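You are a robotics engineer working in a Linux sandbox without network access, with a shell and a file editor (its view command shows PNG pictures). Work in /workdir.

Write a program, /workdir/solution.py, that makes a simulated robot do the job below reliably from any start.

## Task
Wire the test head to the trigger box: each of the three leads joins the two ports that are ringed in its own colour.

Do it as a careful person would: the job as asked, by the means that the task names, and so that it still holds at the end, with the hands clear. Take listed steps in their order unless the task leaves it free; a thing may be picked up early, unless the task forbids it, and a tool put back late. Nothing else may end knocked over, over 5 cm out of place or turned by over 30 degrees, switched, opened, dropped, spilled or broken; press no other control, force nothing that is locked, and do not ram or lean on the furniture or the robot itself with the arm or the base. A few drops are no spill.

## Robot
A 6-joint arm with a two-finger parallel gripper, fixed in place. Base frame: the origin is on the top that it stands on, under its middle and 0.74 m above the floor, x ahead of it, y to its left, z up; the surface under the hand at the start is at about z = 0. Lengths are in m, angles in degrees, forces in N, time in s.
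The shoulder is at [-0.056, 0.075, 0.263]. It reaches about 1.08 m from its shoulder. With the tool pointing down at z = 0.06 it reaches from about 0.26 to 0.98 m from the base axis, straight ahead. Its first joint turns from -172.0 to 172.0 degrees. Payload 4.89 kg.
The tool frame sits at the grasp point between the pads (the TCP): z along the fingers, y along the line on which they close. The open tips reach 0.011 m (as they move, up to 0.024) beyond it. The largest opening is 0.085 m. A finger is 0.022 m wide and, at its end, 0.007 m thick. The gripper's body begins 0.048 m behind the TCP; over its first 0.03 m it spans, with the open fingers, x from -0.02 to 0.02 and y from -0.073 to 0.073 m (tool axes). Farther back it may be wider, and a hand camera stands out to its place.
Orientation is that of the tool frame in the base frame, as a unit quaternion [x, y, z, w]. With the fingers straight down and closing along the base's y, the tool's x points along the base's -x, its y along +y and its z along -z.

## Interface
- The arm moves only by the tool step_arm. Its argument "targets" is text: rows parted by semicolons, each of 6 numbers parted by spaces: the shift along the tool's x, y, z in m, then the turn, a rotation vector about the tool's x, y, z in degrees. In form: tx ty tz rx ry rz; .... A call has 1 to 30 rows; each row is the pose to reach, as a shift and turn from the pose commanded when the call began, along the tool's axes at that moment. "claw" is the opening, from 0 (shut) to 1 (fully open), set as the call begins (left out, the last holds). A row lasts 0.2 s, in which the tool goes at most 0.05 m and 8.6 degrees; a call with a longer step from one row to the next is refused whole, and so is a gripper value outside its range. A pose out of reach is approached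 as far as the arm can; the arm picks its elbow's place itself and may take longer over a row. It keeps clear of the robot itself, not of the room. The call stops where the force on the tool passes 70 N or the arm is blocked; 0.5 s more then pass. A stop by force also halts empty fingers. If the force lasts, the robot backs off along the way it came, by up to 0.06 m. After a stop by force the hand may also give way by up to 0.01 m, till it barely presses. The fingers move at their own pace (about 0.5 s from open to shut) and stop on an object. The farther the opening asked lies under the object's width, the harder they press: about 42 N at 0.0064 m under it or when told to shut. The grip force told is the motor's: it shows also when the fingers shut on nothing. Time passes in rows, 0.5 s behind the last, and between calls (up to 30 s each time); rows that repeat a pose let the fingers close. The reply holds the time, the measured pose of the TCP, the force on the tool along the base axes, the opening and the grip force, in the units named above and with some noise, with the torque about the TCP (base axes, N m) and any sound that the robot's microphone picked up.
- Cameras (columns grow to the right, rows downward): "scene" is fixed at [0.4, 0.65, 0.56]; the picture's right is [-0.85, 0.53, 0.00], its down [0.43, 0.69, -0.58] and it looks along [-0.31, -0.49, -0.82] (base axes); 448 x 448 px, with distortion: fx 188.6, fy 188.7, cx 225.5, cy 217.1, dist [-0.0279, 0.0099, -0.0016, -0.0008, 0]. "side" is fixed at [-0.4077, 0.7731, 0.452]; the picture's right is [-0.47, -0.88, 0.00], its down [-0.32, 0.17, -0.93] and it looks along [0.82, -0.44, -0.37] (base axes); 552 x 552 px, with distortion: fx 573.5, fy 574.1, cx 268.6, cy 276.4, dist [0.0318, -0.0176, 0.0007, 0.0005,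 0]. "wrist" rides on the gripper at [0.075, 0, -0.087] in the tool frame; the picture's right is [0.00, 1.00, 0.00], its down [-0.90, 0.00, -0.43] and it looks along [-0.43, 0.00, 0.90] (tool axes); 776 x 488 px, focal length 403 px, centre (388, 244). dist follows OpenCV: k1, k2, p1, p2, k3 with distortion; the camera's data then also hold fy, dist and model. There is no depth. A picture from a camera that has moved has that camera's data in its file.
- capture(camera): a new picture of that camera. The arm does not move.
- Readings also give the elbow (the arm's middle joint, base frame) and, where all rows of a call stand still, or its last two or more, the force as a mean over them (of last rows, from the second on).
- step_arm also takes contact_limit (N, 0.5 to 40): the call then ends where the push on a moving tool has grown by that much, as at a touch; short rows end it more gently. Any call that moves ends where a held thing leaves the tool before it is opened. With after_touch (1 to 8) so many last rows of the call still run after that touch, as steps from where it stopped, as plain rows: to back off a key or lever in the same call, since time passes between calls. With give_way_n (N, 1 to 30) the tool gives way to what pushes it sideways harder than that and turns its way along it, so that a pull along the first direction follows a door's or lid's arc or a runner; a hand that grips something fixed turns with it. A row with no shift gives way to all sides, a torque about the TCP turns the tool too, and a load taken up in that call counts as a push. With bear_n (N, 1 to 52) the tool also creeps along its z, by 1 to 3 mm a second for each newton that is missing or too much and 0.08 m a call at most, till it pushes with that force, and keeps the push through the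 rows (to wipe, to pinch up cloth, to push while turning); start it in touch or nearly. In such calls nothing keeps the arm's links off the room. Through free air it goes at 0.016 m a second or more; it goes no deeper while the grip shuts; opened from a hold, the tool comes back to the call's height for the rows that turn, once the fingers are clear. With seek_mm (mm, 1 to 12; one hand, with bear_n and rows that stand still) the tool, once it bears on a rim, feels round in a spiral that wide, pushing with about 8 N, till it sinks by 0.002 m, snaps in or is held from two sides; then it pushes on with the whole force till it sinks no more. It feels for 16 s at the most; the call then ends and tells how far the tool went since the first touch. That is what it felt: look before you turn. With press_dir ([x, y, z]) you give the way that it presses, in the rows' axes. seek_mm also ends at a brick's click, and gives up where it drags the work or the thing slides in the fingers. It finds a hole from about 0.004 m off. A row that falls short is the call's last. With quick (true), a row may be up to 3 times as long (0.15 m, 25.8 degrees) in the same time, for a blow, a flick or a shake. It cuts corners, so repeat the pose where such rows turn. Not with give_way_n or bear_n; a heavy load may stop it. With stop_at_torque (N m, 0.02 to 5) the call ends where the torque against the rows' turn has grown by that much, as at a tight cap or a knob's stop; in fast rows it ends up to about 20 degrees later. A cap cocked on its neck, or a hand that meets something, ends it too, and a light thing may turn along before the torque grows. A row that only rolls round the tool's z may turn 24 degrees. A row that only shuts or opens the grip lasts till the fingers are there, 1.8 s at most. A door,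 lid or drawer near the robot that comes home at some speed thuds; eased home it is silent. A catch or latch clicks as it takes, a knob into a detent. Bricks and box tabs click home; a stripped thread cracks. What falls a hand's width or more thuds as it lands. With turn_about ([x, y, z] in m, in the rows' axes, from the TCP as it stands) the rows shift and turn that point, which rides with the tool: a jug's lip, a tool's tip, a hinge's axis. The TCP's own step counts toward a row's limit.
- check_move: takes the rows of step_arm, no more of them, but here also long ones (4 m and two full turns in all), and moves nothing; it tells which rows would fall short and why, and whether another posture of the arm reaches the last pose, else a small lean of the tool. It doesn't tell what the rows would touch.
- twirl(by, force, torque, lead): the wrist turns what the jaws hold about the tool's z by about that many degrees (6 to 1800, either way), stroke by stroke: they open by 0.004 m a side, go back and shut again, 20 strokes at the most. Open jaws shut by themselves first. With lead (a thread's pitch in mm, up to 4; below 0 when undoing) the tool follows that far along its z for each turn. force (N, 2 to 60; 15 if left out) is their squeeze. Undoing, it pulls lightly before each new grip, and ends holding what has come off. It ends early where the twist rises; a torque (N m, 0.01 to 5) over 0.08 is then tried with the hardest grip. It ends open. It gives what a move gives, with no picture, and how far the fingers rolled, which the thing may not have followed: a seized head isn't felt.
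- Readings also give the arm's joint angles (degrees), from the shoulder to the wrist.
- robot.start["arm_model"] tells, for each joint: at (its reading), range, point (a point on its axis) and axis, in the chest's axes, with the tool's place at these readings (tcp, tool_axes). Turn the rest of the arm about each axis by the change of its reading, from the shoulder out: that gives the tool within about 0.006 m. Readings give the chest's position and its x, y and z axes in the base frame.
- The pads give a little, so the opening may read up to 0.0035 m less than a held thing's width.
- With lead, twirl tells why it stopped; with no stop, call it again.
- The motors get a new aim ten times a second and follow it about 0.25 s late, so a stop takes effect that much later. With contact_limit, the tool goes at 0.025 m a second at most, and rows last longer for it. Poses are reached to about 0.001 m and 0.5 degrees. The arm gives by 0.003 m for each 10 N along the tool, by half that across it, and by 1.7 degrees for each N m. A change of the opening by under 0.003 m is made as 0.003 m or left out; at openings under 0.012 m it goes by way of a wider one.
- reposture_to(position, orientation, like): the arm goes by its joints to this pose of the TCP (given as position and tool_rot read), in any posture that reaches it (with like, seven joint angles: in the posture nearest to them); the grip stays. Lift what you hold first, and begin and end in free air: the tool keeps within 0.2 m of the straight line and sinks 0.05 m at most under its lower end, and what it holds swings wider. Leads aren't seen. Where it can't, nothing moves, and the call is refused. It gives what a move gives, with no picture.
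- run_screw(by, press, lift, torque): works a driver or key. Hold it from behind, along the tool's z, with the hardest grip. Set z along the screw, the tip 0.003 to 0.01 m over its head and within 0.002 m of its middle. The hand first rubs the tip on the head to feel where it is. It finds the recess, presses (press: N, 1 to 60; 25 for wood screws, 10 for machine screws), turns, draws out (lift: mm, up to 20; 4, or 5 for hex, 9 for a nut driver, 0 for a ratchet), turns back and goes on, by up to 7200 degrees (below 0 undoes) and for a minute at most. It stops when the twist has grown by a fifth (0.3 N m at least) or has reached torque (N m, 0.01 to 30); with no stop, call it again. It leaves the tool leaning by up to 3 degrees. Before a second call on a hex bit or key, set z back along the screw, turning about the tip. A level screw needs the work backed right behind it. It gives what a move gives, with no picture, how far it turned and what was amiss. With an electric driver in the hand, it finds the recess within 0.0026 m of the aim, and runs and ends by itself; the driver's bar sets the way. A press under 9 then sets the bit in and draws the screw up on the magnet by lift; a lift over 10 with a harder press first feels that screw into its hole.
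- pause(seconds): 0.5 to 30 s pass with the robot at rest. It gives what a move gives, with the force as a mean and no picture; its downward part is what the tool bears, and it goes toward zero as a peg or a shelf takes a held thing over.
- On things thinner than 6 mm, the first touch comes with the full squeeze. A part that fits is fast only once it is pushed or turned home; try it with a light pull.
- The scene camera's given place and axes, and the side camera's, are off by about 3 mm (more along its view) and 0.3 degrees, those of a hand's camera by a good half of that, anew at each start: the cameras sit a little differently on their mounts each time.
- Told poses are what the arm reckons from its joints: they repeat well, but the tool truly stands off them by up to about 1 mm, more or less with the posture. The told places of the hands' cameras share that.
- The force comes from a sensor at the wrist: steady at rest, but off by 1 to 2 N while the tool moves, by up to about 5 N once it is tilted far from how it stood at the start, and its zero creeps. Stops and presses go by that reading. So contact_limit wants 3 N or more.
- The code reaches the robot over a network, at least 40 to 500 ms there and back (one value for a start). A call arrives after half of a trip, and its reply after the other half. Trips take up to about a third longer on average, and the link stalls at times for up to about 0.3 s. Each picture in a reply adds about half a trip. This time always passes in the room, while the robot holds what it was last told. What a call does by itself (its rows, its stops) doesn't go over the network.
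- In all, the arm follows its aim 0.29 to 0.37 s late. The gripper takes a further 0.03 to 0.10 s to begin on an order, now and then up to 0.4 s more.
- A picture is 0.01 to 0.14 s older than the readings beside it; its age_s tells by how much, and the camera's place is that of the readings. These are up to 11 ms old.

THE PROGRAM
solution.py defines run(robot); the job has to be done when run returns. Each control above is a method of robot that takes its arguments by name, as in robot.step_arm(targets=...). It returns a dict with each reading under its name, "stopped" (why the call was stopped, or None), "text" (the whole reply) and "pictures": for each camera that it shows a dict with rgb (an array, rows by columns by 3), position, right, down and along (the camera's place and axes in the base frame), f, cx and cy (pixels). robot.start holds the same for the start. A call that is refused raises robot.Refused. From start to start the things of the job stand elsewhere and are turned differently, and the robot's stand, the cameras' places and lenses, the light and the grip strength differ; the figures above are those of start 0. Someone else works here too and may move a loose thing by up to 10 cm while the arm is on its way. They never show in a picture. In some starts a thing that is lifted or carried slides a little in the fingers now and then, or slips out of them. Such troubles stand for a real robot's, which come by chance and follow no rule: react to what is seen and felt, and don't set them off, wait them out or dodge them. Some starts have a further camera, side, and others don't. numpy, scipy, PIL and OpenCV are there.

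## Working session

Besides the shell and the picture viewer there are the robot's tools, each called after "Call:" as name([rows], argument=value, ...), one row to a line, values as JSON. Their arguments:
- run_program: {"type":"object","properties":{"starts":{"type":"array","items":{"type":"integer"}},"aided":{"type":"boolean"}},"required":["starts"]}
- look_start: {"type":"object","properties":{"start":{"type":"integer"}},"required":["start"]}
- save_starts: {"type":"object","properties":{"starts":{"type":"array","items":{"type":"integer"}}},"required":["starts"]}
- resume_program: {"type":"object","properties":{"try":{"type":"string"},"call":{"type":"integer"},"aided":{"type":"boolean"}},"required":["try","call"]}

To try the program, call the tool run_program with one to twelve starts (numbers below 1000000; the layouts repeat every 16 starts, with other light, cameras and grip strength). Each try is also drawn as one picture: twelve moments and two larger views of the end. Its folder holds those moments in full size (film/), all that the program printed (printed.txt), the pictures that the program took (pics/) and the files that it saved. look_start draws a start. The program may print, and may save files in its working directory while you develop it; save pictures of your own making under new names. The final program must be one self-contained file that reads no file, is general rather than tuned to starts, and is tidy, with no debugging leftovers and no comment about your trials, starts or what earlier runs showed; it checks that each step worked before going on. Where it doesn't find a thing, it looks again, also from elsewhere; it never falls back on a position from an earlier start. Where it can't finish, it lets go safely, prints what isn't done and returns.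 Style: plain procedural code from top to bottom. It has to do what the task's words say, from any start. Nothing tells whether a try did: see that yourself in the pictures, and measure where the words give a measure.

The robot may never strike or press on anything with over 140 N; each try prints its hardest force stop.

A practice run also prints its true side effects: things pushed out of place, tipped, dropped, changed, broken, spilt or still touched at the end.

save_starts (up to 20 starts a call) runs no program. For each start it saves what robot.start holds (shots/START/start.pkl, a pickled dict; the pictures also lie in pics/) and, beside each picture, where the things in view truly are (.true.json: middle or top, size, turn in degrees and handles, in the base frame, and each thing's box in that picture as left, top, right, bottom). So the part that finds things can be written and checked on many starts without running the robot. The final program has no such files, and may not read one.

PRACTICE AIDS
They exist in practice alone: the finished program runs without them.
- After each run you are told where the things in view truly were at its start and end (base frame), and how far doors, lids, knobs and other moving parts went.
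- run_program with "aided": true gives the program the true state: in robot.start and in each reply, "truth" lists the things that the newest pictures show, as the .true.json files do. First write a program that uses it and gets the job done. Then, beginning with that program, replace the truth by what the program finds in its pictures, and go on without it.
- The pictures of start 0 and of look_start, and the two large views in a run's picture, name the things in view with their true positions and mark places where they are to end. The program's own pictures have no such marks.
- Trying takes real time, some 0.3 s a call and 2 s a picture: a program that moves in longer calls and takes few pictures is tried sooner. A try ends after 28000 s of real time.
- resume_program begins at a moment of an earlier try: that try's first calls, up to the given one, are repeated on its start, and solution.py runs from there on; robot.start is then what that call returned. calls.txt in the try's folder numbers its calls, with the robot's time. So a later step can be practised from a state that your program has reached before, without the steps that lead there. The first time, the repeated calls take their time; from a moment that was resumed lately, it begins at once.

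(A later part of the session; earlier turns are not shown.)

Call:
run_program(starts=[60,48,41,37,36,45,33,38], aided=true)

```text
start 60: the program ran to its end; ended at 353 s after 238 calls; force stops 0; side effects: none; picture: runs/019_start60/film.png
truly, at the start (base frame, m): red lead middle [0.693, -0.191, 0.004]; red plug middle [0.907, -0.316, 0.008], turned -175.0 degrees; red plug middle [0.499, -0.353, 0.008], turned -175.0 degrees; green lead middle [0.66, -0.188, 0.003]; green plug middle [0.77, -0.354, 0.008], turned 159.0 degrees; green plug middle [0.471, -0.245, 0.008], turned 160.0 degrees; yellow lead middle [0.582, -0.26, 0.004]; yellow plug middle [0.728, -0.273, 0.008], turned -144.0 degrees; yellow plug middle [0.549, -0.404, 0.008], turned -144.0 degrees; grating plate middle [0.355, -0.353, 0.009], turned 180.0 degrees; lens plate middle [0.355, -0.278, 0.009], turned 180.0 degrees; projector leaflet middle [0.215, -0.517, 0.133], turned 180.0 degrees; cracked filter middle [0.355, -0.203, 0.009], turned 180.0 degrees; rod thumb nut middle [0.245, -0.353, 0.008], turned 0.0 degrees; rod thumb nut middle [0.185, -0.353, 0.008], turned 0.0 degrees
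truly, at the end (base frame, m): red lead middle [0.692, -0.292, 0.016]; red plug middle [0.815, -0.432, 0.049], turned 179.0 degrees; red plug middle [0.515, -0.432, 0.049], turned -180.0 degrees; green lead middle [0.757, -0.305, 0.023]; green plug middle [0.895, -0.434, 0.05], turned -180.0 degrees; green plug middle [0.625, -0.433, 0.05], turned 180.0 degrees; yellow lead middle [0.653, -0.332, 0.028]; yellow plug middle [0.735, -0.434, 0.05], turned 180.0 degrees; yellow plug middle [0.57, -0.434, 0.05], turned -179.0 degrees; grating plate middle [0.355, -0.353, 0.009], turned 180.0 degrees; lens plate middle [0.355, -0.278, 0.009], turned 180.0 degrees; projector leaflet middle [0.215, -0.517, 0.133], turned 180.0 degrees; cracked filter middle [0.355, -0.203, 0.009], turned 180.0 degrees; rod thumb nut middle [0.245, -0.353, 0.008], turned 0.0 degrees; rod thumb nut middle [0.185, -0.353, 0.008], turned 0.0 degrees
ff [-0.2  0.9 -1. ] rot [ 0.1 -1.1  0.1] F [2.5, -1.6, -1.0] -4.5/2 0.1/9s 0.0/-2
#184 t=271 r=885 survey y[ 736.9 -359.3]263,0.97 r[ 495.1 -357.2]268,0.98
#184 t=271 r=885 choose <red [ 495.1 -357.2    7.5] 268 | err [-0.8 -2.9 -0.5] yaw -0.8 tilt 90> [red1]
#187 t=274 r=902 find_again <red [ 496.7 -356.7    7.5] 269 | err [-1.3 -1.3 -0.5] yaw 0.2 tilt 90>
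#188 t=274 r=903 way_in None
#193 t=281 r=934 find_again <red [ 496.8 -356.9    7.5] 269 | err [-1.1 -1.2 -0.5] yaw 0.4 tilt 90>
#195 t=284 r=943 take grip(lean 0 offset [-5.2  0.  18.1] depth 0.0015)
#198 t=289 r=957 carry True
#199 t=289 r=965 in hand [ 0.  -0.8 -0. ] pitch -1.2 match 0.98 pic 36 open (0.0161, 27.9) expected  | err [-0.8  0.2 -0.2] yaw -0.2 tilt 90
#199 t=289 r=965 check_grip True
#201 t=304 r=1009     step_arm position: [0.5158, -0.4248, 0.0689] | wrist_force: [-0.3, 0.5, 0.2] | opening: 0.0161 | went: [0.0006, -0.0037, 0.0006] | stopped in row 2: sank
#201 t=304 r=1009 enter_port True off [-4.3  1.   0.3] rot [-1.9  2.3  0.1] F [-0.3, 0.5, 0.2]
#204 t=308 r=1020 press_home True off [-0.1  0.9 -1. ] rot [-0.1 -1.2  0.1] F [1.3, -2.2, -1.6] -4.6/1 0.1/9s 0.0/-2
#209 t=314 r=1069 survey y[ 737.  -359.3]263,0.97
#209 t=314 r=1069 choose <yellow [ 737.  -359.3    7.5] 263 | err [-1.1 -1.2 -0.5] yaw 0.5 tilt 90> [yellow0]
#212 t=318 r=1082 find_again <yellow [ 737.4 -359.2    7.5] 262 | err [-1.2 -0.9 -0.5] yaw 0.1 tilt 90>
#213 t=318 r=1083 way_in None
#218 t=324 r=1106 find_again <yellow [ 737.3 -359.8    7.5] 262 | err [-0.6 -0.8 -0.5] yaw 0.0 tilt 90>
#220 t=328 r=1112 take grip(lean 0 offset [-5.1  0.  18.3] depth 0.0015)
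#223 t=332 r=1128 carry True
#224 t=332 r=1139 in hand [ 0.7 -0.6 -0.7] pitch 1.0 match 0.96 pic 40 open (0.0161, 27.7) expected  | err [-0.8  0.2  0.1] yaw 0.7 tilt 90
#224 t=332 r=1139 check_grip True
#226 t=338 r=1156     step_arm position: [0.735, -0.4242, 0.0689] | wrist_force: [0.9, 2.3, -0.8] | opening: 0.0161 | went: [0.0002, -0.0055, 0.0006] | stopped in row 2: sank
#226 t=338 r=1156 enter_port True off [-4.2  0.9 -0.2] rot [ 0.5  1.5 -0.1] F [0.9, 2.3, -0.8]
#229 t=342 r=1167 press_home True off [-0.   0.9 -1.2] rot [ 0.1 -1.1  0.1] F [2.4, -1.1, -1.4] -4.3/1 0.1/9s 0.0/-1
#230 t=344 r=1169 survey 
#234 t=347 r=1180 gap_at green0 0.2
#234 t=347 r=1180 gap_at red0 0.5
#234 t=347 r=1180 gap_at yellow0 0.7
#237 t=351 r=1196 gap_at green1 1.2
#237 t=351 r=1196 gap_at yellow1 0.1
#237 t=351 r=1196 gap_at red1 0.9
#237 t=351 r=1196 survey 
#238 t=353 r=1199 end

start 48: the program ran to its end; ended at 277 s after 197 calls; force stops 0; side effects: none; picture: runs/019_start48/film.png
truly, at the start (base frame, m): red lead middle [0.172, 0.489, 0.003]; red plug middle [0.301, 0.702, 0.008], turned -86.0 degrees; red plug middle [0.328, 0.293, 0.008], turned -89.0 degrees; green lead middle [0.167, 0.471, 0.006]; green plug middle [0.242, 0.656, 0.008], turned -74.0 degrees; green plug middle [0.323, 0.35, 0.008], turned -75.0 degrees; yellow lead middle [0.223, 0.544, 0.003]; yellow plug middle [0.338, 0.634, 0.008], turned -103.0 degrees; yellow plug middle [0.287, 0.418, 0.008], turned -103.0 degrees; projector leaflet middle [0.467, 0.015, 0.133], turned -90.0 degrees; grating plate middle [0.303, 0.155, 0.009], turned -90.0 degrees; rod thumb nut middle [0.303, 0.045, 0.008], turned 90.0 degrees; rod thumb nut middle [0.303, -0.015, 0.008],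 turned 90.0 degrees
truly, at the end (base frame, m): red lead middle [0.224, 0.473, 0.016]; red plug middle [0.382, 0.615, 0.05], turned -90.0 degrees; red plug middle [0.382, 0.315, 0.049], turned -90.0 degrees; green lead middle [0.261, 0.559, 0.021]; green plug middle [0.384, 0.695, 0.05], turned -90.0 degrees; green plug middle [0.384, 0.425, 0.05], turned -89.0 degrees; yellow lead middle [0.287, 0.451, 0.031]; yellow plug middle [0.384, 0.535, 0.05], turned -91.0 degrees; yellow plug middle [0.384, 0.37, 0.05], turned -90.0 degrees; grating plate middle [0.303, 0.155, 0.009], turned -90.0 degrees; lens plate middle [0.228, 0.155, 0.009], turned -90.0 degrees; projector leaflet middle [0.467, 0.015, 0.133], turned -90.0 degrees; cracked filter middle [0.153, 0.155, 0.009], turned -90.0 degrees; rod thumb nut middle [0.303, 0.045, 0.008], turned 90.0 degrees; rod thumb nut middle [0.303, -0.015, 0.008], turned 90.0 degrees
=185 r=530 press_home True off [ 1.6  0.6 -2.3] rot [-0.1 -1.2 -0.3] F [2.1, -1.0, -2.1] -5.6/0 -3.5/16 0.2/12s 0.0/-2
#138 t=191 r=546 survey g[242.  660.3]5,0.97 r[303.8 703. ]4,0.97
#138 t=191 r=546 choose <green [242.  660.3   7.5] 5 | err [ 0.6  1.3 -0.5] yaw 0.2 tilt 90> [green0]
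#141 t=194 r=556 find_again <green [240.4 658.9   7.5] 5 | err [-1.   0.1 -0.5] yaw -0.4 tilt 90>
#142 t=194 r=557 way_in None
#147 t=200 r=569 find_again <green [240.7 658.6   7.5] 5 | err [-0.8 -0.3 -0.5] yaw -0.5 tilt 90>
#149 t=204 r=577 take grip(lean 0 offset [-5.2  0.  17.9] depth 0.0015)
#152 t=209 r=597 carry True
#153 t=209 r=603 in hand [ 2.2 -0.7 -2.2] pitch 0.0 match 0.97 pic 33 open (0.0161, 37.9) expected  | err [-0.2 -0.3  0.4] yaw -0.3 tilt 91
#153 t=209 r=603 check_grip True
#155 t=219 r=635     step_arm position: [0.3735, 0.695, 0.0691] | wrist_force: [-1.7, 0.0, -0.6] | opening: 0.0161 | went: [0.0047, -0.0001, 0.0007] | stopped in row 2: sank
#155 t=219 r=635 enter_port True off [-3.5  0.4 -1.6] rot [0.1 1.9 0.5] F [-1.7, 0.0, -0.6]
#159 t=224 r=652 press_home True off [ 1.6  0.6 -2.7] rot [-0.1 -1.1 -0.2] F [1.7, -1.1, -1.4] -5.3/1 -3.7/15 0.2/13s 0.0/-2
#164 t=230 r=667 survey r[303.7 703. ]3,0.96
#164 t=230 r=667 choose <red [303.7 703.    7.5] 3 | err [ 1.7  0.9 -0.5] yaw 0.5 tilt 90> [red0]
#167 t=233 r=681 find_again <red [302.1 702.    7.5] 3 | err [ 0.1 -0.  -0.5] yaw 0.4 tilt 90>
#168 t=233 r=682 way_in [-0.8 14.   0. ]
#175 t=242 r=716 find_again <red [302.4 701.1   7.5] 3 | err [ 0.3 -1.  -0.5] yaw -0.1 tilt 90>
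#177 t=245 r=730 take grip(lean 0 offset [-5.6  0.  23.8] depth 0.006)
#181 t=253 r=768 carry True
#182 t=253 r=800 in hand [ 0.3 -0.2  0.5] pitch -1.3 match 0.98 pic 37 open (0.0161, 37.4) expected  | err [-0.   0.1 -0.7] yaw -0.1 tilt 90
#182 t=253 r=800 check_grip True
#184 t=262 r=823     step_arm position: [0.3732, 0.6156, 0.0736] | wrist_force: [-1.7, -0.8, -0.4] | opening: 0.0161 | went: [0.0023, 0.0005, 0.0002] | stopped in row 2: sank
#184 t=262 r=823 enter_port True off [-5.5  0.2 -0.1] rot [-0.8  0.8 -0.3] F [-1.7, -0.8, -0.4]
#188 t=267 r=849 press_home True off [-0.4  0.1 -0.6] rot [ 0.1 -1.   0. ] F [2.2, -0.5, -1.6] -5.0/1 -3.4/16 0.4/13s 0.0/-2
#189 t=268 r=853 survey 
#193 t=271 r=886 gap_at green0 -0.4
#193 t=271 r=886 gap_at red0 0.1
#193 t=271 r=886 gap_at yellow0 0.2
#196 t=275 r=905 gap_at green1 0.9
#196 t=275 r=905 gap_at yellow1 0.0
#196 t=275 r=905 gap_at red1 1.2
#196 t=275 r=905 survey 
#197 t=277 r=908 end

start 41: the program ran to its end; ended at 360 s after 331 calls; force stops 0; side effects: none; picture: runs/019_start41/film.png
truly, at the start (base frame, m): red lead middle [0.096, 0.436, 0.003]; red plug middle [0.247, 0.636, 0.008], turned -92.0 degrees; red plug middle [0.234, 0.226, 0.008], turned -92.0 degrees; green lead middle [0.185, 0.407, 0.004]; green plug middle [0.299, 0.57, 0.008], turned -87.0 degrees; green plug middle [0.309, 0.253, 0.008], turned -88.0 degrees; yellow lead middle [0.255, 0.512, 0.003]; yellow plug middle [0.341, 0.626, 0.008], turned -88.0 degrees; yellow plug middle [0.35, 0.404, 0.008], turned -88.0 degrees
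truly, at the end (base frame, m): red lead middle [0.164, 0.432, 0.009]; red plug middle [0.382, 0.615, 0.049], turned -90.0 degrees; red plug middle [0.234, 0.226, 0.008], turned -92.0 degrees; green lead middle [0.191, 0.379, 0.007]; green plug middle [0.324, 0.494, 0.01], turned -105.0 degrees; green plug middle [0.31, 0.253, 0.008], turned -82.0 degrees; yellow lead middle [0.271, 0.458, 0.014]; yellow plug middle [0.384, 0.535, 0.05], turned -90.0 degrees; yellow plug middle [0.345, 0.397, 0.008], turned -62.0 degrees
r=1026 choose <red [233.9 225.6   7.5] -3 | err [-1.1 -0.4 -0.5] yaw -1.1 tilt 90> [red1]
#294 t=324 r=1040 find_again <red [233.9 226.3   7.5] -2 | err [-1.1  0.3 -0.5] yaw 0.1 tilt 90>
#295 t=324 r=1041     check_move would fall short: row 2 (row 2: the arm would meet the robot's body; short by 0.079 m and 0.0 degrees; another posture of the arm reaches the last pose)
#296 t=324 r=1042     check_move would fall short: row 1, 2, 3 (row 1: the arm would meet the robot's body; short by 0.035 m and 4.0 degrees; another posture of the arm reaches the last pose)
#297 t=324 r=1043     check_move would fall short: row 1, 2, 3 (row 1: the arm would meet the robot's body; short by 0.068 m and 12.0 degrees; another posture of the arm reaches the last pose)
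#298 t=324 r=1045     check_move would fall short: row 1, 2, 3 (row 1: the arm would meet the robot's body; short by 0.101 m and 21.0 degrees; another posture of the arm reaches the last pose)
#298 t=324 r=1045 take None
#299 t=326 r=1047 tow None
#302 t=329 r=1059 survey g[324.9 493.9]345,0.98 g[309.  251.5]7,0.98 y[344.5 395.3]26,0.96 r[234.  225.4]-3,0.98
#302 t=329 r=1059 choose <yellow [344.5 395.3   7.5] 26 | err [-0.7 -1.3 -0.5] yaw -1.7 tilt 90> [yellow1]
#305 t=333 r=1074 find_again <yellow [343.2 395.8   7.5] 27 | err [-1.6 -0.2 -0.5] yaw -0.5 tilt 90>
#306 t=333 r=1074 way_in None
#308 t=335 r=1076 take None
#309 t=336 r=1077 tow None
#312 t=339 r=1091 survey g[308.9 252. ]7,0.98 g[324.9 494.2]345,0.98 y[344.4 395.7]26,0.97 r[234.1 225.8]-3,0.98
#312 t=339 r=1091 choose <green [308.9 252.    7.5] 7 | err [-0.7 -0.8 -0.5] yaw -0.9 tilt 90> [green1]
#315 t=343 r=1107 find_again <green [308.  252.7   7.5] 8 | err [-1.5  0.  -0.5] yaw 0.3 tilt 90>
#316 t=343 r=1108 way_in None
#318 t=345 r=1110 take None
#319 t=346 r=1112 tow None
#322 t=349 r=1123 survey g[308.8 251.7]7,0.98 g[324.8 494. ]345,0.98 y[344.4 395.5]26,0.97 r[234.  225.6]-3,0.99
#325 t=353 r=1133 gap_at green0 None
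#325 t=353 r=1133 gap_at red0 0.5
#325 t=353 r=1134 gap_at yellow0 1.2
#328 t=356 r=1143 gap_at green1 None
#328 t=356 r=1143 gap_at yellow1 None
#328 t=356 r=1143 gap_at red1 None
#331 t=359 r=1162 survey g[308.8 251.8]7,0.98 g[324.7 494.1]345,0.98 y[344.3 395.5]26,0.96 r[233.9 225.6]-3,0.98
Not done: the green lead is not home in the left unit.
Not done: the green lead is not home in the right unit.
Not done: the yellow lead is not home in the right unit.
Not done: the red lead is not home in the right unit.
#331 t=359 r=1162 end

start 37: the program ran to its end; ended at 265 s after 195 calls; force stops 0; side effects: none; picture: runs/019_start37/film.png
truly, at the start (base frame, m): red lead middle [0.167, 0.555, 0.004]; red plug middle [0.287, 0.751, 0.008], turned -93.0 degrees; red plug middle [0.333, 0.345, 0.008], turned -92.0 degrees; green lead middle [0.143, 0.479, 0.004]; green plug middle [0.301, 0.598, 0.008], turned -106.0 degrees; green plug middle [0.214, 0.294, 0.008], turned -106.0 degrees; yellow lead middle [0.221, 0.598, 0.003]; yellow plug middle [0.348, 0.668, 0.008], turned -111.0 degrees; yellow plug middle [0.265, 0.462, 0.008], turned -112.0 degrees; lens plate middle [0.228, 0.205, 0.009], turned -90.0 degrees; cracked filter middle [0.153, 0.205, 0.009], turned -90.0 degrees; grating plate middle [0.303, 0.205, 0.009], turned -90.0 degrees
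truly, at the end (base frame, m): red lead middle [0.244, 0.551, 0.018]; red plug middle [0.383, 0.665, 0.05], turned -90.0 degrees; red plug middle [0.382, 0.365, 0.05], turned -90.0 degrees; green lead middle [0.258, 0.602, 0.021]; green plug middle [0.384, 0.745, 0.05], turned -90.0 degrees; green plug middle [0.383, 0.475, 0.049], turned -89.0 degrees; yellow lead middle [0.287, 0.503, 0.033]; yellow plug middle [0.384, 0.585, 0.05], turned -90.0 degrees; yellow plug middle [0.384, 0.42, 0.05], turned -90.0 degrees; grating plate middle [0.303, 0.205, 0.009], turned -90.0 degrees; lens plate middle [0.228, 0.205, 0.009], turned -90.0 degrees; projector leaflet middle [0.467, 0.065, 0.133], turned -90.0 degrees; cracked filter middle [0.153, 0.205, 0.009], turned -90.0 degrees; rod thumb nut middle [0.303, 0.095, 0.008], turned 90.0 degrees; rod thumb nut middle [0.303, 0.035, 0.008], turned 90.0 degrees
77 r=523 press_home True off [-4.  -1.3  0.2] rot [-0.5 -1.1  0.1] F [2.0, -1.3, -1.1] -4.2/1 0.1/10s 0.0/-2
#136 t=183 r=541 survey r[287.8 754.5]-5,0.92 y[347.6 663.7]13,0.93
#136 t=183 r=541 choose <yellow [347.6 663.7   7.5] 13 | err [ 0.7  2.7 -0.5] yaw 1.4 tilt 90> [yellow0]
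#139 t=186 r=550 find_again <yellow [345.7 663.    7.5] 13 | err [-1.3  2.4 -0.5] yaw 0.7 tilt 90>
#140 t=186 r=551 way_in None
#145 t=192 r=565 find_again <yellow [345.3 662.6   7.5] 13 | err [-1.8  2.1 -0.5] yaw 0.8 tilt 90>
#147 t=196 r=572 take grip(lean 0 offset [-5.9 -0.  18.6] depth 0.0015)
#150 t=201 r=592 carry True
#151 t=201 r=596 in hand [ 2.2  1.5 -3.5] pitch 1.7 match 0.88 pic 31 open (0.016, 31.6) expected  | err [-1.4  0.3 -0.5] yaw -0.8 tilt 90
#151 t=201 r=597 check_grip True
#153 t=207 r=621     step_arm position: [0.3708, 0.5855, 0.0707] | wrist_force: [-2.4, 0.4, -0.9] | opening: 0.016 | went: [0.0069, -0.0014, -0.0006] | stopped in row 2: sank
#153 t=207 r=621 enter_port True off [-5.5 -1.6 -1.3] rot [-0.2  2.1  0.2] F [-2.4, 0.4, -0.9]
#157 t=212 r=640 press_home True off [ 1.2 -1.3 -2.4] rot [ 0.  -1.   0.1] F [2.3, -0.9, -1.6] -6.5/1 -4.2/14 -0.0/10s 0.0/-2
#162 t=218 r=656 survey r[287.8 754.3]-5,0.93
#162 t=218 r=656 choose <red [287.8 754.3   7.5] -5 | err [-0.4  2.4 -0.5] yaw 0.3 tilt 90> [red0]
#165 t=221 r=670 find_again <red [286.1 753.7   7.5] -5 | err [-2.1  1.6 -0.5] yaw -0.3 tilt 90>
#166 t=221 r=671 way_in [ 1. 11.  0.]
#173 t=231 r=709 find_again <red [285.7 753.9   7.5] -5 | err [-2.5  1.7 -0.5] yaw 0.5 tilt 90>
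#175 t=234 r=723 take grip(lean 0 offset [-5.  -0.  23.2] depth 0.006)
#179 t=242 r=760 carry True
#180 t=242 r=784 in hand [ 0.8  1.7 -0.7] pitch -3.2 match 0.97 pic 35 open (0.016, 32.2) expected  | err [-2.4  0.4 -0.5] yaw -0.0 tilt 90
#180 t=242 r=784 check_grip True
#182 t=250 r=807     step_arm position: [0.3723, 0.6668, 0.0738] | wrist_force: [-1.7, -1.7, -0.1] | opening: 0.016 | went: [0.004, -0.0004, 0.0013] | stopped in row 2: sank
#182 t=250 r=807 enter_port True off [-6.6 -0.9  1.7] rot [-1.8  1.6 -0.4] F [-1.7, -1.7, -0.1]
#186 t=255 r=830 press_home True off [-1.8 -1.3  0.7] rot [-0.2 -0.9  0.1] F [2.1, -1.0, -1.3] -4.9/0 -3.8/15 0.4/12s 0.0/-2
#187 t=257 r=833 survey 
#191 t=260 r=860 gap_at green0 0.1
#191 t=260 r=860 gap_at red0 0.6
#191 t=260 r=860 gap_at yellow0 0.9
#194 t=263 r=889 gap_at green1 1.8
#194 t=263 r=889 gap_at yellow1 -0.2
#194 t=263 r=890 gap_at red1 1.6
#194 t=263 r=890 survey 
#195 t=265 r=892 end

start 36: the program ran to its end; ended at 381 s after 230 calls; force stops 0; side effects: none; picture: runs/019_start36/film.png
truly, at the start (base frame, m): red lead middle [0.198, 0.525, 0.005]; red plug middle [0.364, 0.712, 0.008], turned -96.0 degrees; red plug middle [0.324, 0.31, 0.008], turned -94.0 degrees; green lead middle [0.172, 0.407, 0.003]; green plug middle [0.32, 0.537, 0.008], turned -102.0 degrees; green plug middle [0.257, 0.228, 0.008], turned -101.0 degrees; yellow lead middle [0.256, 0.338, 0.003]; yellow plug middle [0.274, 0.48, 0.008], turned -58.0 degrees; yellow plug middle [0.392, 0.292, 0.008], turned -58.0 degrees; projector leaflet middle [0.517, 0.015, 0.133], turned -90.0 degrees; grating plate middle [0.353, 0.155, 0.009], turned -90.0 degrees; lens plate middle [0.278, 0.155, 0.009], turned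 -90.0 degrees; rod thumb nut middle [0.353, 0.045, 0.008], turned 90.0 degrees; rod thumb nut middle [0.353, -0.015, 0.008], turned 90.0 degrees; cracked filter middle [0.203, 0.155, 0.009], turned -90.0 degrees
truly, at the end (base frame, m): red lead middle [0.297, 0.518, 0.016]; red plug middle [0.432, 0.616, 0.049], turned -92.0 degrees; red plug middle [0.432, 0.315, 0.049], turned -90.0 degrees; green lead middle [0.308, 0.548, 0.021]; green plug middle [0.434, 0.695, 0.05], turned -90.0 degrees; green plug middle [0.434, 0.425, 0.049], turned -90.0 degrees; yellow lead middle [0.341, 0.452, 0.022]; yellow plug middle [0.434, 0.535, 0.05], turned -90.0 degrees; yellow plug middle [0.434, 0.369, 0.05], turned -89.0 degrees; grating plate middle [0.353, 0.155, 0.009], turned -90.0 degrees; lens plate middle [0.278, 0.155, 0.009], turned -90.0 degrees; projector leaflet middle [0.517, 0.015, 0.133], turned -90.0 degrees; cracked filter middle [0.203, 0.155, 0.009], turned -90.0 degrees; rod thumb nut middle [0.353, 0.045, 0.008], turned 90.0 degrees; rod thumb nut middle [0.353, -0.015, 0.008], turned 90.0 degrees
0.005, 0.0001, 0.0005] | stopped in row 2: sank
#157 t=266 r=746 enter_port True off [-4.9 -1.1  0.2] rot [-1.1  1.3 -0.2] F [-1.5, -0.6, 0.6]
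#160 t=270 r=765 press_home True off [-0.8 -1.  -0.5] rot [-0.2 -0.8 -0.1] F [2.2, 0.0, -0.8] -4.2/2 0.1/10s 0.0/-2
#165 t=277 r=794 survey r[391.4 352.4]332,0.95
#165 t=277 r=794 choose <red [391.4 352.4   7.5] 332 | err [ 0.5  0.1 -2.5] yaw -0.8 tilt 81> [red1]
#168 t=281 r=825 find_again <red [391.5 353.8   7.5] 332 | err [-0.1  1.4 -2.5] yaw -0.5 tilt 81>
#169 t=281 r=827 way_in [-2.9 -9.8  0. ]
#176 t=292 r=879 find_again <red [412.7 398.5   7.5] -5 | err [ 2.7  0.8 -0.5] yaw -1.3 tilt 88>
#176 t=292 r=879 take None
#181 t=300 r=915 survey r[410.5 396.7]-3,0.99
#181 t=300 r=915 choose <red [410.5 396.7   7.5] -3 | err [ 0.5 -0.2 -0.5] yaw -0.8 tilt 88> [red1]
#184 t=304 r=929 find_again <red [410.1 397.7   7.5] -2 | err [ 0.1  0.7 -0.5] yaw -0.2 tilt 88>
#185 t=304 r=929 way_in None
#190 t=311 r=952 find_again <red [411.3 397.7   7.5] -2 | err [ 1.3  0.8 -0.5] yaw -0.5 tilt 87>
#192 t=316 r=972 take grip(lean 0 offset [-40.1   0.   18.4] depth 0.0015)
#196 t=324 r=1031 lay_down None
#197 t=326 r=1034 tow None
#201 t=331 r=1057 survey r[370.1 310.4]345,0.96
#201 t=331 r=1057 choose <red [370.1 310.4   7.5] 345 | err [-0.7 -0.5 -0.5] yaw -1.5 tilt 90> [red1]
#204 t=335 r=1069 find_again <red [370.6 311.6   7.5] 346 | err [-0.6  0.8 -0.5] yaw -0.4 tilt 90>
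#205 t=335 r=1070 way_in None
#210 t=343 r=1093 find_again <red [371.1 311.9   7.5] 346 | err [-0.2  1.1 -0.5] yaw -0.4 tilt 90>
#212 t=347 r=1099 take grip(lean 0 offset [-4.7  0.  19.4] depth 0.0015)
#215 t=353 r=1115 carry True
#216 t=353 r=1122 in hand [1.2 1.7 0.4] pitch -1.0 match 0.97 pic 43 open (0.016, 41.3) expected  | err [-0.3 -0.2 -0.6] yaw 0.1 tilt 90
#216 t=353 r=1122 check_grip True
#218 t=362 r=1147     step_arm position: [0.424, 0.3157, 0.0695] | wrist_force: [-1.3, -0.8, 0.7] | opening: 0.016 | went: [0.0027, 0.0002, 0.0004] | stopped in row 2: sank
#218 t=362 r=1147 enter_port True off [-5.4 -0.8 -0.4] rot [-0.8  1.4 -0.2] F [-1.3, -0.8, 0.7]
#221 t=367 r=1160 press_home True off [-1.7 -1.2 -1.3] rot [ 0.1 -1.3  0.2] F [2.2, -0.1, -0.8] -4.0/1 0.2/10s 0.0/-2
#222 t=368 r=1163 survey 
#226 t=374 r=1194 gap_at green0 -0.5
#226 t=374 r=1194 gap_at red0 0.5
#226 t=374 r=1194 gap_at yellow0 0.4
#229 t=378 r=1213 gap_at green1 0.6
#229 t=378 r=1213 gap_at yellow1 0.9
#229 t=378 r=1213 gap_at red1 1.5
#229 t=378 r=1213 survey 
#230 t=381 r=1216 end

start 45: the program ran to its end; ended at 257 s after 194 calls; force stops 0; side effects: none; picture: runs/019_start45/film.png
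truly, at the start (base frame, m): red lead middle [0.215, 0.548, 0.003]; red plug middle [0.405, 0.71, 0.008], turned -104.0 degrees; red plug middle [0.304, 0.313, 0.008], turned -104.0 degrees; green lead middle [0.246, 0.414, 0.005]; green plug middle [0.377, 0.576, 0.008], turned -89.0 degrees; green plug middle [0.38, 0.26, 0.008], turned -89.0 degrees; yellow lead middle [0.244, 0.442, 0.003]; yellow plug middle [0.275, 0.582, 0.008], turned -63.0 degrees; yellow plug middle [0.375, 0.384, 0.008], turned -63.0 degrees; projector leaflet middle [0.517, 0.015, 0.133], turned -90.0 degrees; rod thumb nut middle [0.353, 0.045, 0.008], turned 90.0 degrees; rod thumb nut middle [0.353, -0.015, 0.008], turned 90.0 degrees; grating plate middle [0.353, 0.155, 0.009], turned -90.0 degrees; lens plate middle [0.278, 0.155, 0.009], turned -90.0 degrees; scrap tray middle [0.313, -0.145, 0.011], turned -90.0 degrees; cracked filter middle [0.203, 0.155, 0.009], turned -90.0 degrees
truly, at the end (base frame, m): red lead middle [0.274, 0.478, 0.016]; red plug middle [0.432, 0.615, 0.049], turned -90.0 degrees; red plug middle [0.432, 0.315, 0.05], turned -90.0 degrees; green lead middle [0.298, 0.556, 0.023]; green plug middle [0.434, 0.695, 0.05], turned -90.0 degrees; green plug middle [0.434, 0.425, 0.05], turned -90.0 degrees; yellow lead middle [0.337, 0.452, 0.033]; yellow plug middle [0.434, 0.535, 0.051], turned -90.0 degrees; yellow plug middle [0.434, 0.37, 0.049], turned -89.0 degrees; grating plate middle [0.353, 0.155, 0.009], turned -90.0 degrees; lens plate middle [0.278, 0.155, 0.009], turned -90.0 degrees; projector leaflet middle [0.517, 0.015, 0.133], turned -90.0 degrees; cracked filter middle [0.203, 0.155, 0.009], turned -90.0 degrees; rod thumb nut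 middle [0.353, 0.045, 0.008], turned 90.0 degrees
=174 r=497 press_home True off [ 1.5  1.8 -0.9] rot [ 0.  -0.8 -0.1] F [2.0, 0.8, -2.5] -6.1/0 -4.2/17 -3.6/20 0.3/18s 0.0/-2
#138 t=180 r=513 survey y[298.7 583.7]29,0.97 r[308.3 335.1]-4,0.97
#138 t=180 r=513 choose <red [308.3 335.1   7.5] -4 | err [-0.6 -1.9 -0.5] yaw -0.2 tilt 90> [red1]
#141 t=183 r=521 find_again <red [308.4 335.    7.5] -4 | err [-0.5 -2.  -0.5] yaw 0.4 tilt 90>
#142 t=183 r=521 way_in None
#147 t=189 r=532 find_again <red [308.8 335.1   7.5] -4 | err [-0.  -1.9 -0.5] yaw 0.4 tilt 90>
#149 t=192 r=537 take grip(lean 0 offset [-5.1  0.  19.4] depth 0.0015)
#152 t=197 r=556 carry True
#153 t=197 r=561 in hand [ 0.3 -1.3  0.5] pitch -1.3 match 0.98 pic 33 open (0.0161, 37.6) expected  | err [-0.1 -0.2 -0.1] yaw 0.1 tilt 90
#153 t=197 r=561 check_grip True
#155 t=209 r=599     step_arm position: [0.4249, 0.3144, 0.0701] | wrist_force: [-0.6, -1.2, 1.1] | opening: 0.0161 | went: [0.0037, -0.0003, 0.001] | stopped in row 2: sank
#155 t=209 r=599 enter_port True off [-3.9  1.   0.6] rot [0.2 2.3 1.2] F [-0.6, -1.2, 1.1]
#158 t=212 r=612 press_home True off [-0.6  1.6 -0.7] rot [ 0.2 -1.   0. ] F [3.3, -1.3, -0.9] -3.5/1 0.2/9s 0.0/-3
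#163 t=218 r=630 survey y[298.7 583.9]28,0.97
#163 t=218 r=630 choose <yellow [298.7 583.9   7.5] 28 | err [-3.4 -0.3 -0.5] yaw 0.3 tilt 90> [yellow0]
#166 t=220 r=644 find_again <yellow [300.7 584.    7.5] 28 | err [-1.6 -1.2 -0.5] yaw 0.0 tilt 90>
#167 t=220 r=645 way_in None
#172 t=226 r=661 find_again <yellow [301.2 584.    7.5] 28 | err [-1.1 -1.5 -0.5] yaw 0.1 tilt 90>
#174 t=230 r=670 take grip(lean 0 offset [-5.  -0.  18.6] depth 0.0015)
#177 t=235 r=690 carry True
#178 t=235 r=698 in hand [ 2.4 -1.8 -2.2] pitch 3.1 match 0.95 pic 37 open (0.0161, 38.0) expected  | err [-1.5 -0.5  0.4] yaw 0.1 tilt 90
#178 t=235 r=698 check_grip True
#180 t=241 r=727     step_arm position: [0.4225, 0.5348, 0.0712] | wrist_force: [-1.1, -0.4, 0.7] | opening: 0.0161 | went: [0.0068, 0.0013, -0.0007] | stopped in row 2: sank
#180 t=241 r=727 enter_port True off [-4.6  1.6 -0.7] rot [0.5 1.6 0.1] F [-1.1, -0.4, 0.7]
#185 t=247 r=761 press_home True off [ 2.1  1.8 -2.3] rot [ 0.1 -1.2  0.2] F [0.8, 0.8, -0.7] -6.6/-0 -4.9/15 -3.9/20 0.3/14s 0.0/-1
#186 t=248 r=763 survey 
#190 t=252 r=786 gap_at green0 0.2
#190 t=252 r=786 gap_at red0 0.4
#190 t=252 r=786 gap_at yellow0 -0.4
#193 t=255 r=811 gap_at green1 0.2
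#193 t=255 r=811 gap_at yellow1 0.3
#193 t=255 r=811 gap_at red1 0.6
#193 t=255 r=811 survey 
#194 t=257 r=816 end

start 33: the program ran to its end; ended at 364 s after 215 calls; force stops 0; side effects: none; picture: runs/019_start33/film.png
truly, at the start (base frame, m): red lead middle [0.698, -0.194, 0.004]; red plug middle [0.903, -0.335, 0.008], turned -180.0 degrees; red plug middle [0.5, -0.344, 0.008], turned -177.0 degrees; green lead middle [0.573, -0.197, 0.004]; green plug middle [0.738, -0.305, 0.008], turned -176.0 degrees; green plug middle [0.425, -0.326, 0.008], turned -177.0 degrees; yellow lead middle [0.713, -0.257, 0.003]; yellow plug middle [0.818, -0.354, 0.008], turned 176.0 degrees; yellow plug middle [0.597, -0.341, 0.008], turned 176.0 degrees; projector leaflet middle [0.215, -0.517, 0.133], turned 180.0 degrees; rod thumb nut middle [0.185, -0.353, 0.008], turned 0.0 degrees; rod thumb nut middle [0.245, -0.353, 0.008], turned 0.0 degrees; scrap tray middle [0.055, -0.313, 0.011], turned 180.0 degrees; grating plate middle [0.355, -0.353, 0.009], turned 180.0 degrees; lens plate middle [0.355, -0.278, 0.009], turned 180.0 degrees; new filter middle [0.075, -0.208, 0.009], turned 180.0 degrees
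truly, at the end (base frame, m): red lead middle [0.697, -0.294, 0.017]; red plug middle [0.816, -0.432, 0.05], turned 177.0 degrees; red plug middle [0.516, -0.432, 0.049], turned 179.0 degrees; green lead middle [0.754, -0.308, 0.022]; green plug middle [0.895, -0.434, 0.05], turned -180.0 degrees; green plug middle [0.625, -0.434, 0.049], turned 180.0 degrees; yellow lead middle [0.653, -0.337, 0.031]; yellow plug middle [0.735, -0.434, 0.05], turned 180.0 degrees; yellow plug middle [0.57, -0.434, 0.05], turned -180.0 degrees; grating plate middle [0.355, -0.353, 0.009], turned 180.0 degrees; lens plate middle [0.355, -0.278, 0.009], turned 180.0 degrees; projector leaflet middle [0.215, -0.517, 0.133], turned 180.0 degrees; cracked filter middle [0.355, -0.203, 0.009], turned 180.0 degrees; rod thumb nut middle [0.245, -0.353, 0.008], turned 0.0 degrees; rod thumb nut middle [0.185, -0.353, 0.008], turned 0.0 degrees
F [1.9, -1.6, -1.0] -5.1/-1 -4.0/16 0.3/13s 0.0/-2
#157 t=257 r=743 survey g[ 472.6 -321. ]218,0.94 y[ 593.7 -337.6]278,0.97
#157 t=257 r=743 choose <yellow [ 593.7 -337.6    7.5] 278 | err [-0.9 -0.1 -0.5] yaw -0.7 tilt 90> [yellow1]
#160 t=261 r=779 find_again <yellow [ 593.6 -336.7    7.5] 280 | err [-1.8  0.  -0.5] yaw 0.6 tilt 90>
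#161 t=261 r=782 way_in None
#166 t=268 r=809 find_again <yellow [ 593.7 -336.4    7.5] 279 | err [-2.1  0.1 -0.5] yaw 0.3 tilt 90>
#168 t=273 r=822 take grip(lean 0 offset [-5.1 -0.  18.3] depth 0.0015)
#171 t=278 r=842 carry True
#172 t=278 r=870 in hand [ 1.5  0.1 -1.7] pitch -1.5 match 0.97 pic 38 open (0.0161, 32.6) expected  | err [-2.2 -0.1 -0.1] yaw -1.0 tilt 90
#172 t=278 r=870 check_grip True
#174 t=290 r=900     step_arm position: [0.5696, -0.4228, 0.0689] | wrist_force: [-0.7, 0.7, -0.1] | opening: 0.0161 | went: [-0.0001, -0.0051, 0.0005] | stopped in row 2: sank
#174 t=290 r=900 enter_port True off [-5.7 -0.1  0.9] rot [ 1.   1.  -0.3] F [-0.7, 0.7, -0.1]
#177 t=295 r=918 press_home True off [-1.8 -0.1  0.3] rot [ 0.2 -1.1 -0.2] F [1.5, -2.0, -1.5] -4.2/1 -0.0/10s 0.0/-2
#182 t=302 r=943 survey g[ 485.4 -316.3]220,0.91
#182 t=302 r=943 choose <green [ 485.4 -316.3    7.5] 220 | err [-1.   0.4 -0.5] yaw -1.0 tilt 90> [green1]
#185 t=306 r=960 find_again <green [ 486.  -315.2    7.5] 221 | err [-2.2 -0.1 -0.5] yaw 0.4 tilt 90>
#186 t=306 r=962 way_in [-8.4  1.9  0. ]
#193 t=316 r=998 find_again <green [ 487.5 -314.5    7.5] 221 | err [-2.3  0.6 -0.5] yaw -0.5 tilt 90>
#195 t=320 r=1044 take grip(lean 0 offset [-5.4 -0.  23. ] depth 0.006)
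#199 t=330 r=1079 carry True
#200 t=330 r=1095 in hand [ 1.4  0.1 -1. ] pitch -1.7 match 0.97 pic 42 open (0.0161, 32.8) expected  | err [-1.6  0.1 -0.3] yaw 1.0 tilt 91
#200 t=330 r=1095 check_grip True
#202 t=344 r=1136     step_arm position: [0.6256, -0.4237, 0.0737] | wrist_force: [-0.2, 1.3, -1.0] | opening: 0.0161 | went: [0.0003, -0.0051, 0.0008] | stopped in row 2: sank
#202 t=344 r=1136 enter_port True off [-5.3  0.5  1. ] rot [-0.5  2.6 -0.6] F [-0.2, 1.3, -1.0]
#206 t=351 r=1152 press_home True off [-0.8  0.6 -0.7] rot [ 0.2 -0.9  0. ] F [1.8, -2.1, -1.5] -4.7/1 -3.6/18 0.3/13s 0.0/-2
#207 t=352 r=1155 survey 
#211 t=357 r=1167 gap_at green0 0.7
#211 t=357 r=1167 gap_at red0 1.0
#211 t=357 r=1167 gap_at yellow0 0.6
#214 t=361 r=1181 gap_at green1 0.9
#214 t=361 r=1181 gap_at yellow1 0.5
#214 t=361 r=1181 gap_at red1 1.5
#214 t=361 r=1181 survey 
#215 t=364 r=1185 end

start 38: the program ran to its end; ended at 371 s after 214 calls; force stops 0; side effects: none; picture: runs/019_start38/film.png
truly, at the start (base frame, m): red lead middle [0.671, -0.183, 0.003]; red plug middle [0.888, -0.308, 0.008], turned -175.0 degrees; red plug middle [0.48, -0.345, 0.008], turned -175.0 degrees; green lead middle [0.694, -0.27, 0.003]; green plug middle [0.856, -0.384, 0.008], turned -178.0 degrees; green plug middle [0.54, -0.394, 0.008], turned -178.0 degrees; yellow lead middle [0.686, -0.274, 0.003]; yellow plug middle [0.798, -0.363, 0.008], turned -179.0 degrees; yellow plug middle [0.576, -0.365, 0.008], turned -179.0 degrees; lens plate middle [0.355, -0.278, 0.009], turned 180.0 degrees; grating plate middle [0.355, -0.353, 0.009], turned 180.0 degrees; cracked filter middle [0.355, -0.203, 0.009], turned 180.0 degrees; rod thumb nut middle [0.245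, -0.353, 0.008], turned 0.0 degrees; projector leaflet middle [0.215, -0.517, 0.133], turned 180.0 degrees; rod thumb nut middle [0.185, -0.353, 0.008], turned 0.0 degrees
truly, at the end (base frame, m): red lead middle [0.687, -0.288, 0.018]; red plug middle [0.815, -0.433, 0.05], turned 180.0 degrees; red plug middle [0.515, -0.432, 0.05], turned 180.0 degrees; green lead middle [0.767, -0.306, 0.022]; green plug middle [0.895, -0.434, 0.05], turned 180.0 degrees; green plug middle [0.625, -0.434, 0.05], turned -180.0 degrees; yellow lead middle [0.653, -0.337, 0.031]; yellow plug middle [0.735, -0.434, 0.05], turned 180.0 degrees; yellow plug middle [0.57, -0.434, 0.05], turned -180.0 degrees; grating plate middle [0.355, -0.353, 0.009], turned 180.0 degrees; lens plate middle [0.355, -0.278, 0.009], turned 180.0 degrees; projector leaflet middle [0.215, -0.517, 0.133], turned 180.0 degrees; cracked filter middle [0.355, -0.203, 0.009], turned 180.0 degrees; rod thumb nut middle [0.245, -0.353, 0.008], turned 0.0 degrees; rod thumb nut middle [0.185, -0.353, 0.008], turned 0.0 degrees
#160 t=278 r=698 find_again <red [ 478.1 -345.7    7.5] 275 | err [-0.4 -2.  -0.5] yaw 0.1 tilt 90>
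#161 t=278 r=699 way_in None
#166 t=286 r=733 find_again <red [ 478.4 -346.2    7.5] 276 | err [ 0.1 -1.7 -0.5] yaw 0.5 tilt 90>
#168 t=291 r=749 take grip(lean 0 offset [-5.8  0.  19. ] depth 0.0015)
#171 t=297 r=764 carry True
#172 t=297 r=778 in hand [ 2.  -1.1 -2.2] pitch 1.6 match 0.96 pic 35 open (0.016, 35.0) expected  | err [ 0.3 -0.5 -0.4] yaw -0.0 tilt 90
#172 t=297 r=778 check_grip True
#174 t=307 r=814     step_arm position: [0.5144, -0.4245, 0.0699] | wrist_force: [-0.2, 0.0, 0.4] | opening: 0.016 | went: [0.0001, -0.0035, 0.0008] | stopped in row 2: sank
#174 t=307 r=814 enter_port True off [-4.6  1.2  0.8] rot [0.2 2.1 0.3] F [-0.2, 0.0, 0.4]
#177 t=312 r=836 press_home True off [-0.3  1.1 -0.2] rot [ 0.2 -1.  -0.3] F [1.2, -2.3, -1.0] -4.1/0 0.2/9s 0.0/-2
#182 t=319 r=866 survey g[ 855.  -382.2]260,0.98
#182 t=319 r=866 choose <green [ 855.  -382.2    7.5] 260 | err [ 0.1 -2.1 -0.5] yaw 0.6 tilt 90> [green0]
#185 t=324 r=884 find_again <green [ 855.3 -383.     7.5] 259 | err [ 0.8 -1.6 -0.5] yaw -0.1 tilt 90>
#186 t=324 r=885     check_move would fall short: row 3 (row 3: joint 3 at its end (1 is at the shoulder); short by 0.023 m and 3.0 degrees; no clear posture reaches the last pose from here; it does with the tool turned by [0.0, -30.0, 0.0] degrees about the base axes)
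#187 t=324 r=887 way_in None
#192 t=332 r=911 find_again <green [ 855.3 -383.6    7.5] 259 | err [ 1.4 -1.6 -0.5] yaw -0.3 tilt 90>
#195 t=338 r=922 take grip(lean 10 offset [-3.2 -0.  21.2] depth 0.0015)
#198 t=344 r=937 carry True
#199 t=344 r=951 in hand [ 0.1 -1.3  0.3] pitch -1.1 match 0.98 pic 39 open (0.016, 34.2) expected  | err [ 1.1 -0.5  0.2] yaw 0.6 tilt 90
#199 t=344 r=951 check_grip True
#201 t=350 r=972     step_arm position: [0.8945, -0.4233, 0.0711] | wrist_force: [1.2, 1.9, -0.2] | opening: 0.016 | went: [0.0001, -0.005, 0.0005] | stopped in row 2: sank
#201 t=350 r=972 enter_port True off [-4.7  1.5  0.4] rot [ 1.2  1.3 -0.3] F [1.2, 1.9, -0.2]
#205 t=357 r=1021 press_home True off [ 0.5  1.3 -0.8] rot [-0.1 -0.9 -0.1] F [2.8, -1.6, -1.6] -5.5/1 -4.2/14 0.2/11s 0.0/-2
#206 t=358 r=1023 survey 
#210 t=363 r=1037 gap_at green0 0.0
#210 t=363 r=1037 gap_at red0 -0.1
#210 t=363 r=1037 gap_at yellow0 -0.2
#213 t=367 r=1052 gap_at green1 0.2
#213 t=367 r=1052 gap_at yellow1 -0.3
#213 t=367 r=1052 gap_at red1 0.4
#213 t=367 r=1052 survey 
#214 t=370 r=1056 end
```

```bash
cd /workdir; cut -c1-230 runs/019_start41/printed.txt | grep -v "gap_at\|way_in None" | head -70
```

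```text
#23 t=26 r=61 find_ports [ 0.4  0.9 -0. ] [398.  695.3  50.2] [398.4 615.   49.6] [398.2 535.2  50. ] [398.4 425.1  49.4] [398.7 370.3  49.5] [398.8 314.9  49.2]
#27 t=30 r=70 survey g[308.5 252.1]1,0.98 g[298.4 570.3]3,0.98 r[234.1 225.2]-3,0.97 r[247.1 635.9]-1,0.97 y[349.3 403.7]1,0.96 y[339.8 626.4]3,0.96
#27 t=30 r=70 choose <red [234.1 225.2   7.5] -3 | err [-0.8 -0.8 -0.5] yaw -0.6 tilt 90> [red1]
#30 t=34 r=78 find_again <red [234.1 226.3   7.5] -2 | err [-0.9  0.4 -0.5] yaw 0.1 tilt 90>
#31 t=34 r=78     check_move would fall short: row 2 (row 2: the arm would meet the robot's body; short by 0.004 m and 0.0 degrees; another posture of the arm reaches the last pose)
#32 t=34 r=79     check_move would fall short: row 1, 2 (row 1: the arm would meet the robot's body; short by 0.007 m and 1.0 degrees; another posture of the arm reaches the last pose)
#33 t=34 r=79     check_move would fall short: row 1, 2, 3 (row 1: the arm would meet the robot's body; short by 0.04 m and 9.0 degrees; another posture of the arm reaches the last pose)
#34 t=34 r=80     check_move would fall short: row 1, 2, 3 (row 1: the arm would meet the robot's body; short by 0.07 m and 19.0 degrees; another posture of the arm reaches the last pose)
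#34 t=34 r=80 take None
#38 t=39 r=89 survey g[308.8 252.1]1,0.98 g[299.1 570.4]3,0.98 r[234.4 225.3]-3,0.98 r[247.7 636. ]-1,0.97 y[349.7 403.7]1,0.96 y[340.3 626.5]3,0.96
#38 t=39 r=89 choose <red [234.4 225.3   7.5] -3 | err [-0.6 -0.7 -0.5] yaw -0.9 tilt 90> [red1]
#41 t=43 r=96 find_again <red [234.  226.1   7.5] -2 | err [-1.   0.1 -0.5] yaw 0.1 tilt 90>
#42 t=43 r=97     check_move would fall short: row 2 (row 2: the arm would meet the robot's body; short by 0.077 m and 0.0 degrees; another posture of the arm reaches the last pose)
#43 t=43 r=97     check_move would fall short: row 1, 2, 3 (row 1: the arm would meet the robot's body; short by 0.029 m and 3.0 degrees; another posture of the arm reaches the last pose)
#44 t=43 r=98     check_move would fall short: row 1, 2, 3 (row 1: the arm would meet the robot's body; short by 0.066 m and 11.0 degrees; another posture of the arm reaches the last pose)
#45 t=43 r=98     check_move would fall short: row 1, 2, 3 (row 1: the arm would meet the robot's body; short by 0.098 m and 20.0 degrees; another posture of the arm reaches the last pose)
#45 t=43 r=98 take None
#46 t=45 r=100 tow None
#49 t=48 r=107 survey g[298.7 570.4]3,0.98 g[308.3 252.5]1,0.98 r[234.  225.7]-3,0.97 r[247.5 636. ]-1,0.97 y[340.  626.5]3,0.96 y[349.3 403.8]1,0.96
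#49 t=48 r=107 choose <yellow [340.  626.5   7.5] 3 | err [-0.5  0.5 -0.5] yaw 1.4 tilt 90> [yellow0]
#52 t=52 r=113 find_again <yellow [339.2 626.4   7.5] 3 | err [-1.2  0.4 -0.5] yaw 0.8 tilt 90>
#58 t=58 r=124 find_again <yellow [339.3 626.4   7.5] 3 | err [-1.2  0.5 -0.5] yaw 0.6 tilt 90>
#60 t=61 r=130 take grip(lean 0 offset [-5.6 -0.  18.9] depth 0.0015)
#63 t=67 r=148 carry True
#64 t=67 r=151 in hand [ 1.4  0.1 -2.2] pitch 3.0 match 0.96 pic 19 open (0.0161, 42.9) expected  | err [-1.2  0.5  0.1] yaw 0.1 tilt 90
#64 t=67 r=151 check_grip True
#66 t=75 r=183     step_arm position: [0.373, 0.5357, 0.0693] | wrist_force: [0.0, -0.5, -0.1] | opening: 0.0161 | went: [0.0044, 0.0005, 0.0005] | stopped in row 2: sank
#66 t=75 r=183 enter_port True off [-5.1  0.4  0.2] rot [-0.3  0.9 -0.5] F [0.0, -0.5, -0.1]
#69 t=79 r=195 press_home True off [-1.2  0.1 -0.4] rot [ 0.2 -0.8  0.4] F [3.3, 1.2, -1.2] -4.3/0 0.1/9s 0.0/-3
#74 t=85 r=209 survey g[309.4 251.6]7,0.98 g[325.1 493.9]345,0.98 r[234.5 225.4]-3,0.99 r[247.8 635.9]-1,0.96 y[344.8 395.4]26,0.96
#74 t=85 r=209 choose <red [247.8 635.9   7.5] -1 | err [-0.2 -0.1 -0.5] yaw 1.2 tilt 90> [red0]
#77 t=88 r=216 find_again <red [247.  635.8   7.5] -2 | err [-1.  -0.2 -0.5] yaw 0.2 tilt 90>
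#83 t=95 r=228 find_again <red [246.9 636.1   7.5] -2 | err [-1.1  0.1 -0.5] yaw 0.4 tilt 90>
#85 t=98 r=235 take grip(lean 0 offset [-4.7  0.  19. ] depth 0.0015)
#88 t=104 r=252 carry True
#89 t=104 r=256 in hand [ 1.5  0.3 -0.8] pitch 1.4 match 0.98 pic 23 open (0.0161, 42.4) expected  | err [-0.8  0.4 -0.3] yaw 0.1 tilt 90
#89 t=104 r=257 check_grip True
#91 t=124 r=327     step_arm position: [0.3727, 0.6152, 0.0681] | wrist_force: [-10.1, -21.7, 10.2] | opening: 0.0161 | went: [0.0017, 0.0001, -0.0002]
#91 t=124 r=327 enter_port True off [-6.3  1.  -0.6] rot [ 2.6  0.5 -1. ] F [-10.1, -21.7, 10.2]
#94 t=128 r=341 press_home True off [-1.2  0.6 -1.2] rot [ 0.1 -0.7  0.2] F [-6.3, -19.4, 7.7] -5.1/9 0.1/13s 0.0/6
#100 t=136 r=361 survey g[308.7 251.8]7,0.98 g[324.6 494.2]345,0.98 y[344.2 395.6]26,0.97 r[233.9 225.6]-3,0.98
#100 t=136 r=361 choose <green [324.6 494.2   7.5] 345 | err [ 1.   0.3 -2.5] yaw -0.3 tilt 79> [green0]
#103 t=140 r=372 find_again <green [323.3 494.3   7.5] 346 | err [-0.3  0.1 -2.5] yaw 1.1 tilt 79>
#106 t=142 r=375 take None
#110 t=146 r=384 survey g[309.  251.6]7,0.98 g[324.9 493.9]345,0.98 y[344.6 395.3]26,0.97 r[234.1 225.5]-3,0.98
#110 t=146 r=384 choose <green [324.9 493.9   7.5] 345 | err [ 1.4  0.1 -2.5] yaw -0.3 tilt 79> [green0]
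#113 t=149 r=394 find_again <green [322.9 494.1   7.5] 346 | err [-0.6 -0.2 -2.5] yaw 1.2 tilt 79>
#116 t=152 r=397 take None
#117 t=153 r=399 tow None
#120 t=155 r=409 survey g[324.9 494.2]345,0.98 g[309.  251.8]7,0.98 y[344.5 395.5]26,0.97 r[234.2 225.6]-3,0.98
#120 t=155 r=409 choose <yellow [344.5 395.5   7.5] 26 | err [-0.7 -1.  -0.5] yaw -1.6 tilt 90> [yellow1]
#123 t=159 r=419 find_again <yellow [343.5 395.9   7.5] 27 | err [-1.3 -0.3 -0.5] yaw -0.5 tilt 90>
#126 t=161 r=422 take None
#130 t=165 r=431 survey g[309.  251.7]7,0.98 g[324.8 494. ]345,0.98 y[344.5 395.4]26,0.96 r[234.1 225.5]-3,0.99
#130 t=165 r=431 choose <yellow [344.5 395.4   7.5] 26 | err [-0.7 -1.2 -0.5] yaw -1.8 tilt 90> [yellow1]
#133 t=168 r=441 find_again <yellow [343.3 395.8   7.5] 28 | err [-1.5 -0.2 -0.5] yaw -0.5 tilt 90>
#136 t=170 r=443 take None
#137 t=172 r=445 tow None
#140 t=174 r=456 survey g[309.3 251.7]7,0.98 g[325.1 494.2]345,0.98 y[344.8 395.6]26,0.97 r[234.5 225.6]-3,0.98
#140 t=174 r=456 choose <green [309.3 251.7   7.5] 7 | err [-0.4 -1.2 -0.5] yaw -1.0 tilt 90> [green1]
#143 t=178 r=468 find_again <green [308.  253.    7.5] 8 | err [-1.5  0.2 -0.5] yaw 0.4 tilt 90>
#146 t=180 r=471 take None
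#150 t=185 r=481 survey g[308.8 251.9]7,0.98 g[324.8 494.1]345,0.98 y[344.3 395.5]26,0.96 r[234.  225.7]-3,0.98
#150 t=185 r=481 choose <green [308.8 251.9   7.5] 7 | err [-0.8 -0.9 -0.5] yaw -0.8 tilt 90> [green1]
#153 t=188 r=492 find_again <green [308.3 252.9   7.5] 8 | err [-1.2  0.2 -0.5] yaw 0.3 tilt 90>
#156 t=191 r=496 take None
#157 t=192 r=498 tow None
#160 t=195 r=509 survey g[308.9 252. ]7,0.98 g[324.9 494.3]345,0.98 y[344.4 395.6]26,0.97 r[234.  225.8]-3,0.99
#160 t=195 r=509 choose <red [234.  225.8   7.5] -3 | err [-1.  -0.2 -0.5] yaw -0.9 tilt 90> [red1]
#163 t=198 r=521 find_again <red [234.  226.4   7.5] -2 | err [-1.   0.4 -0.5] yaw 0.0 tilt 90>
```

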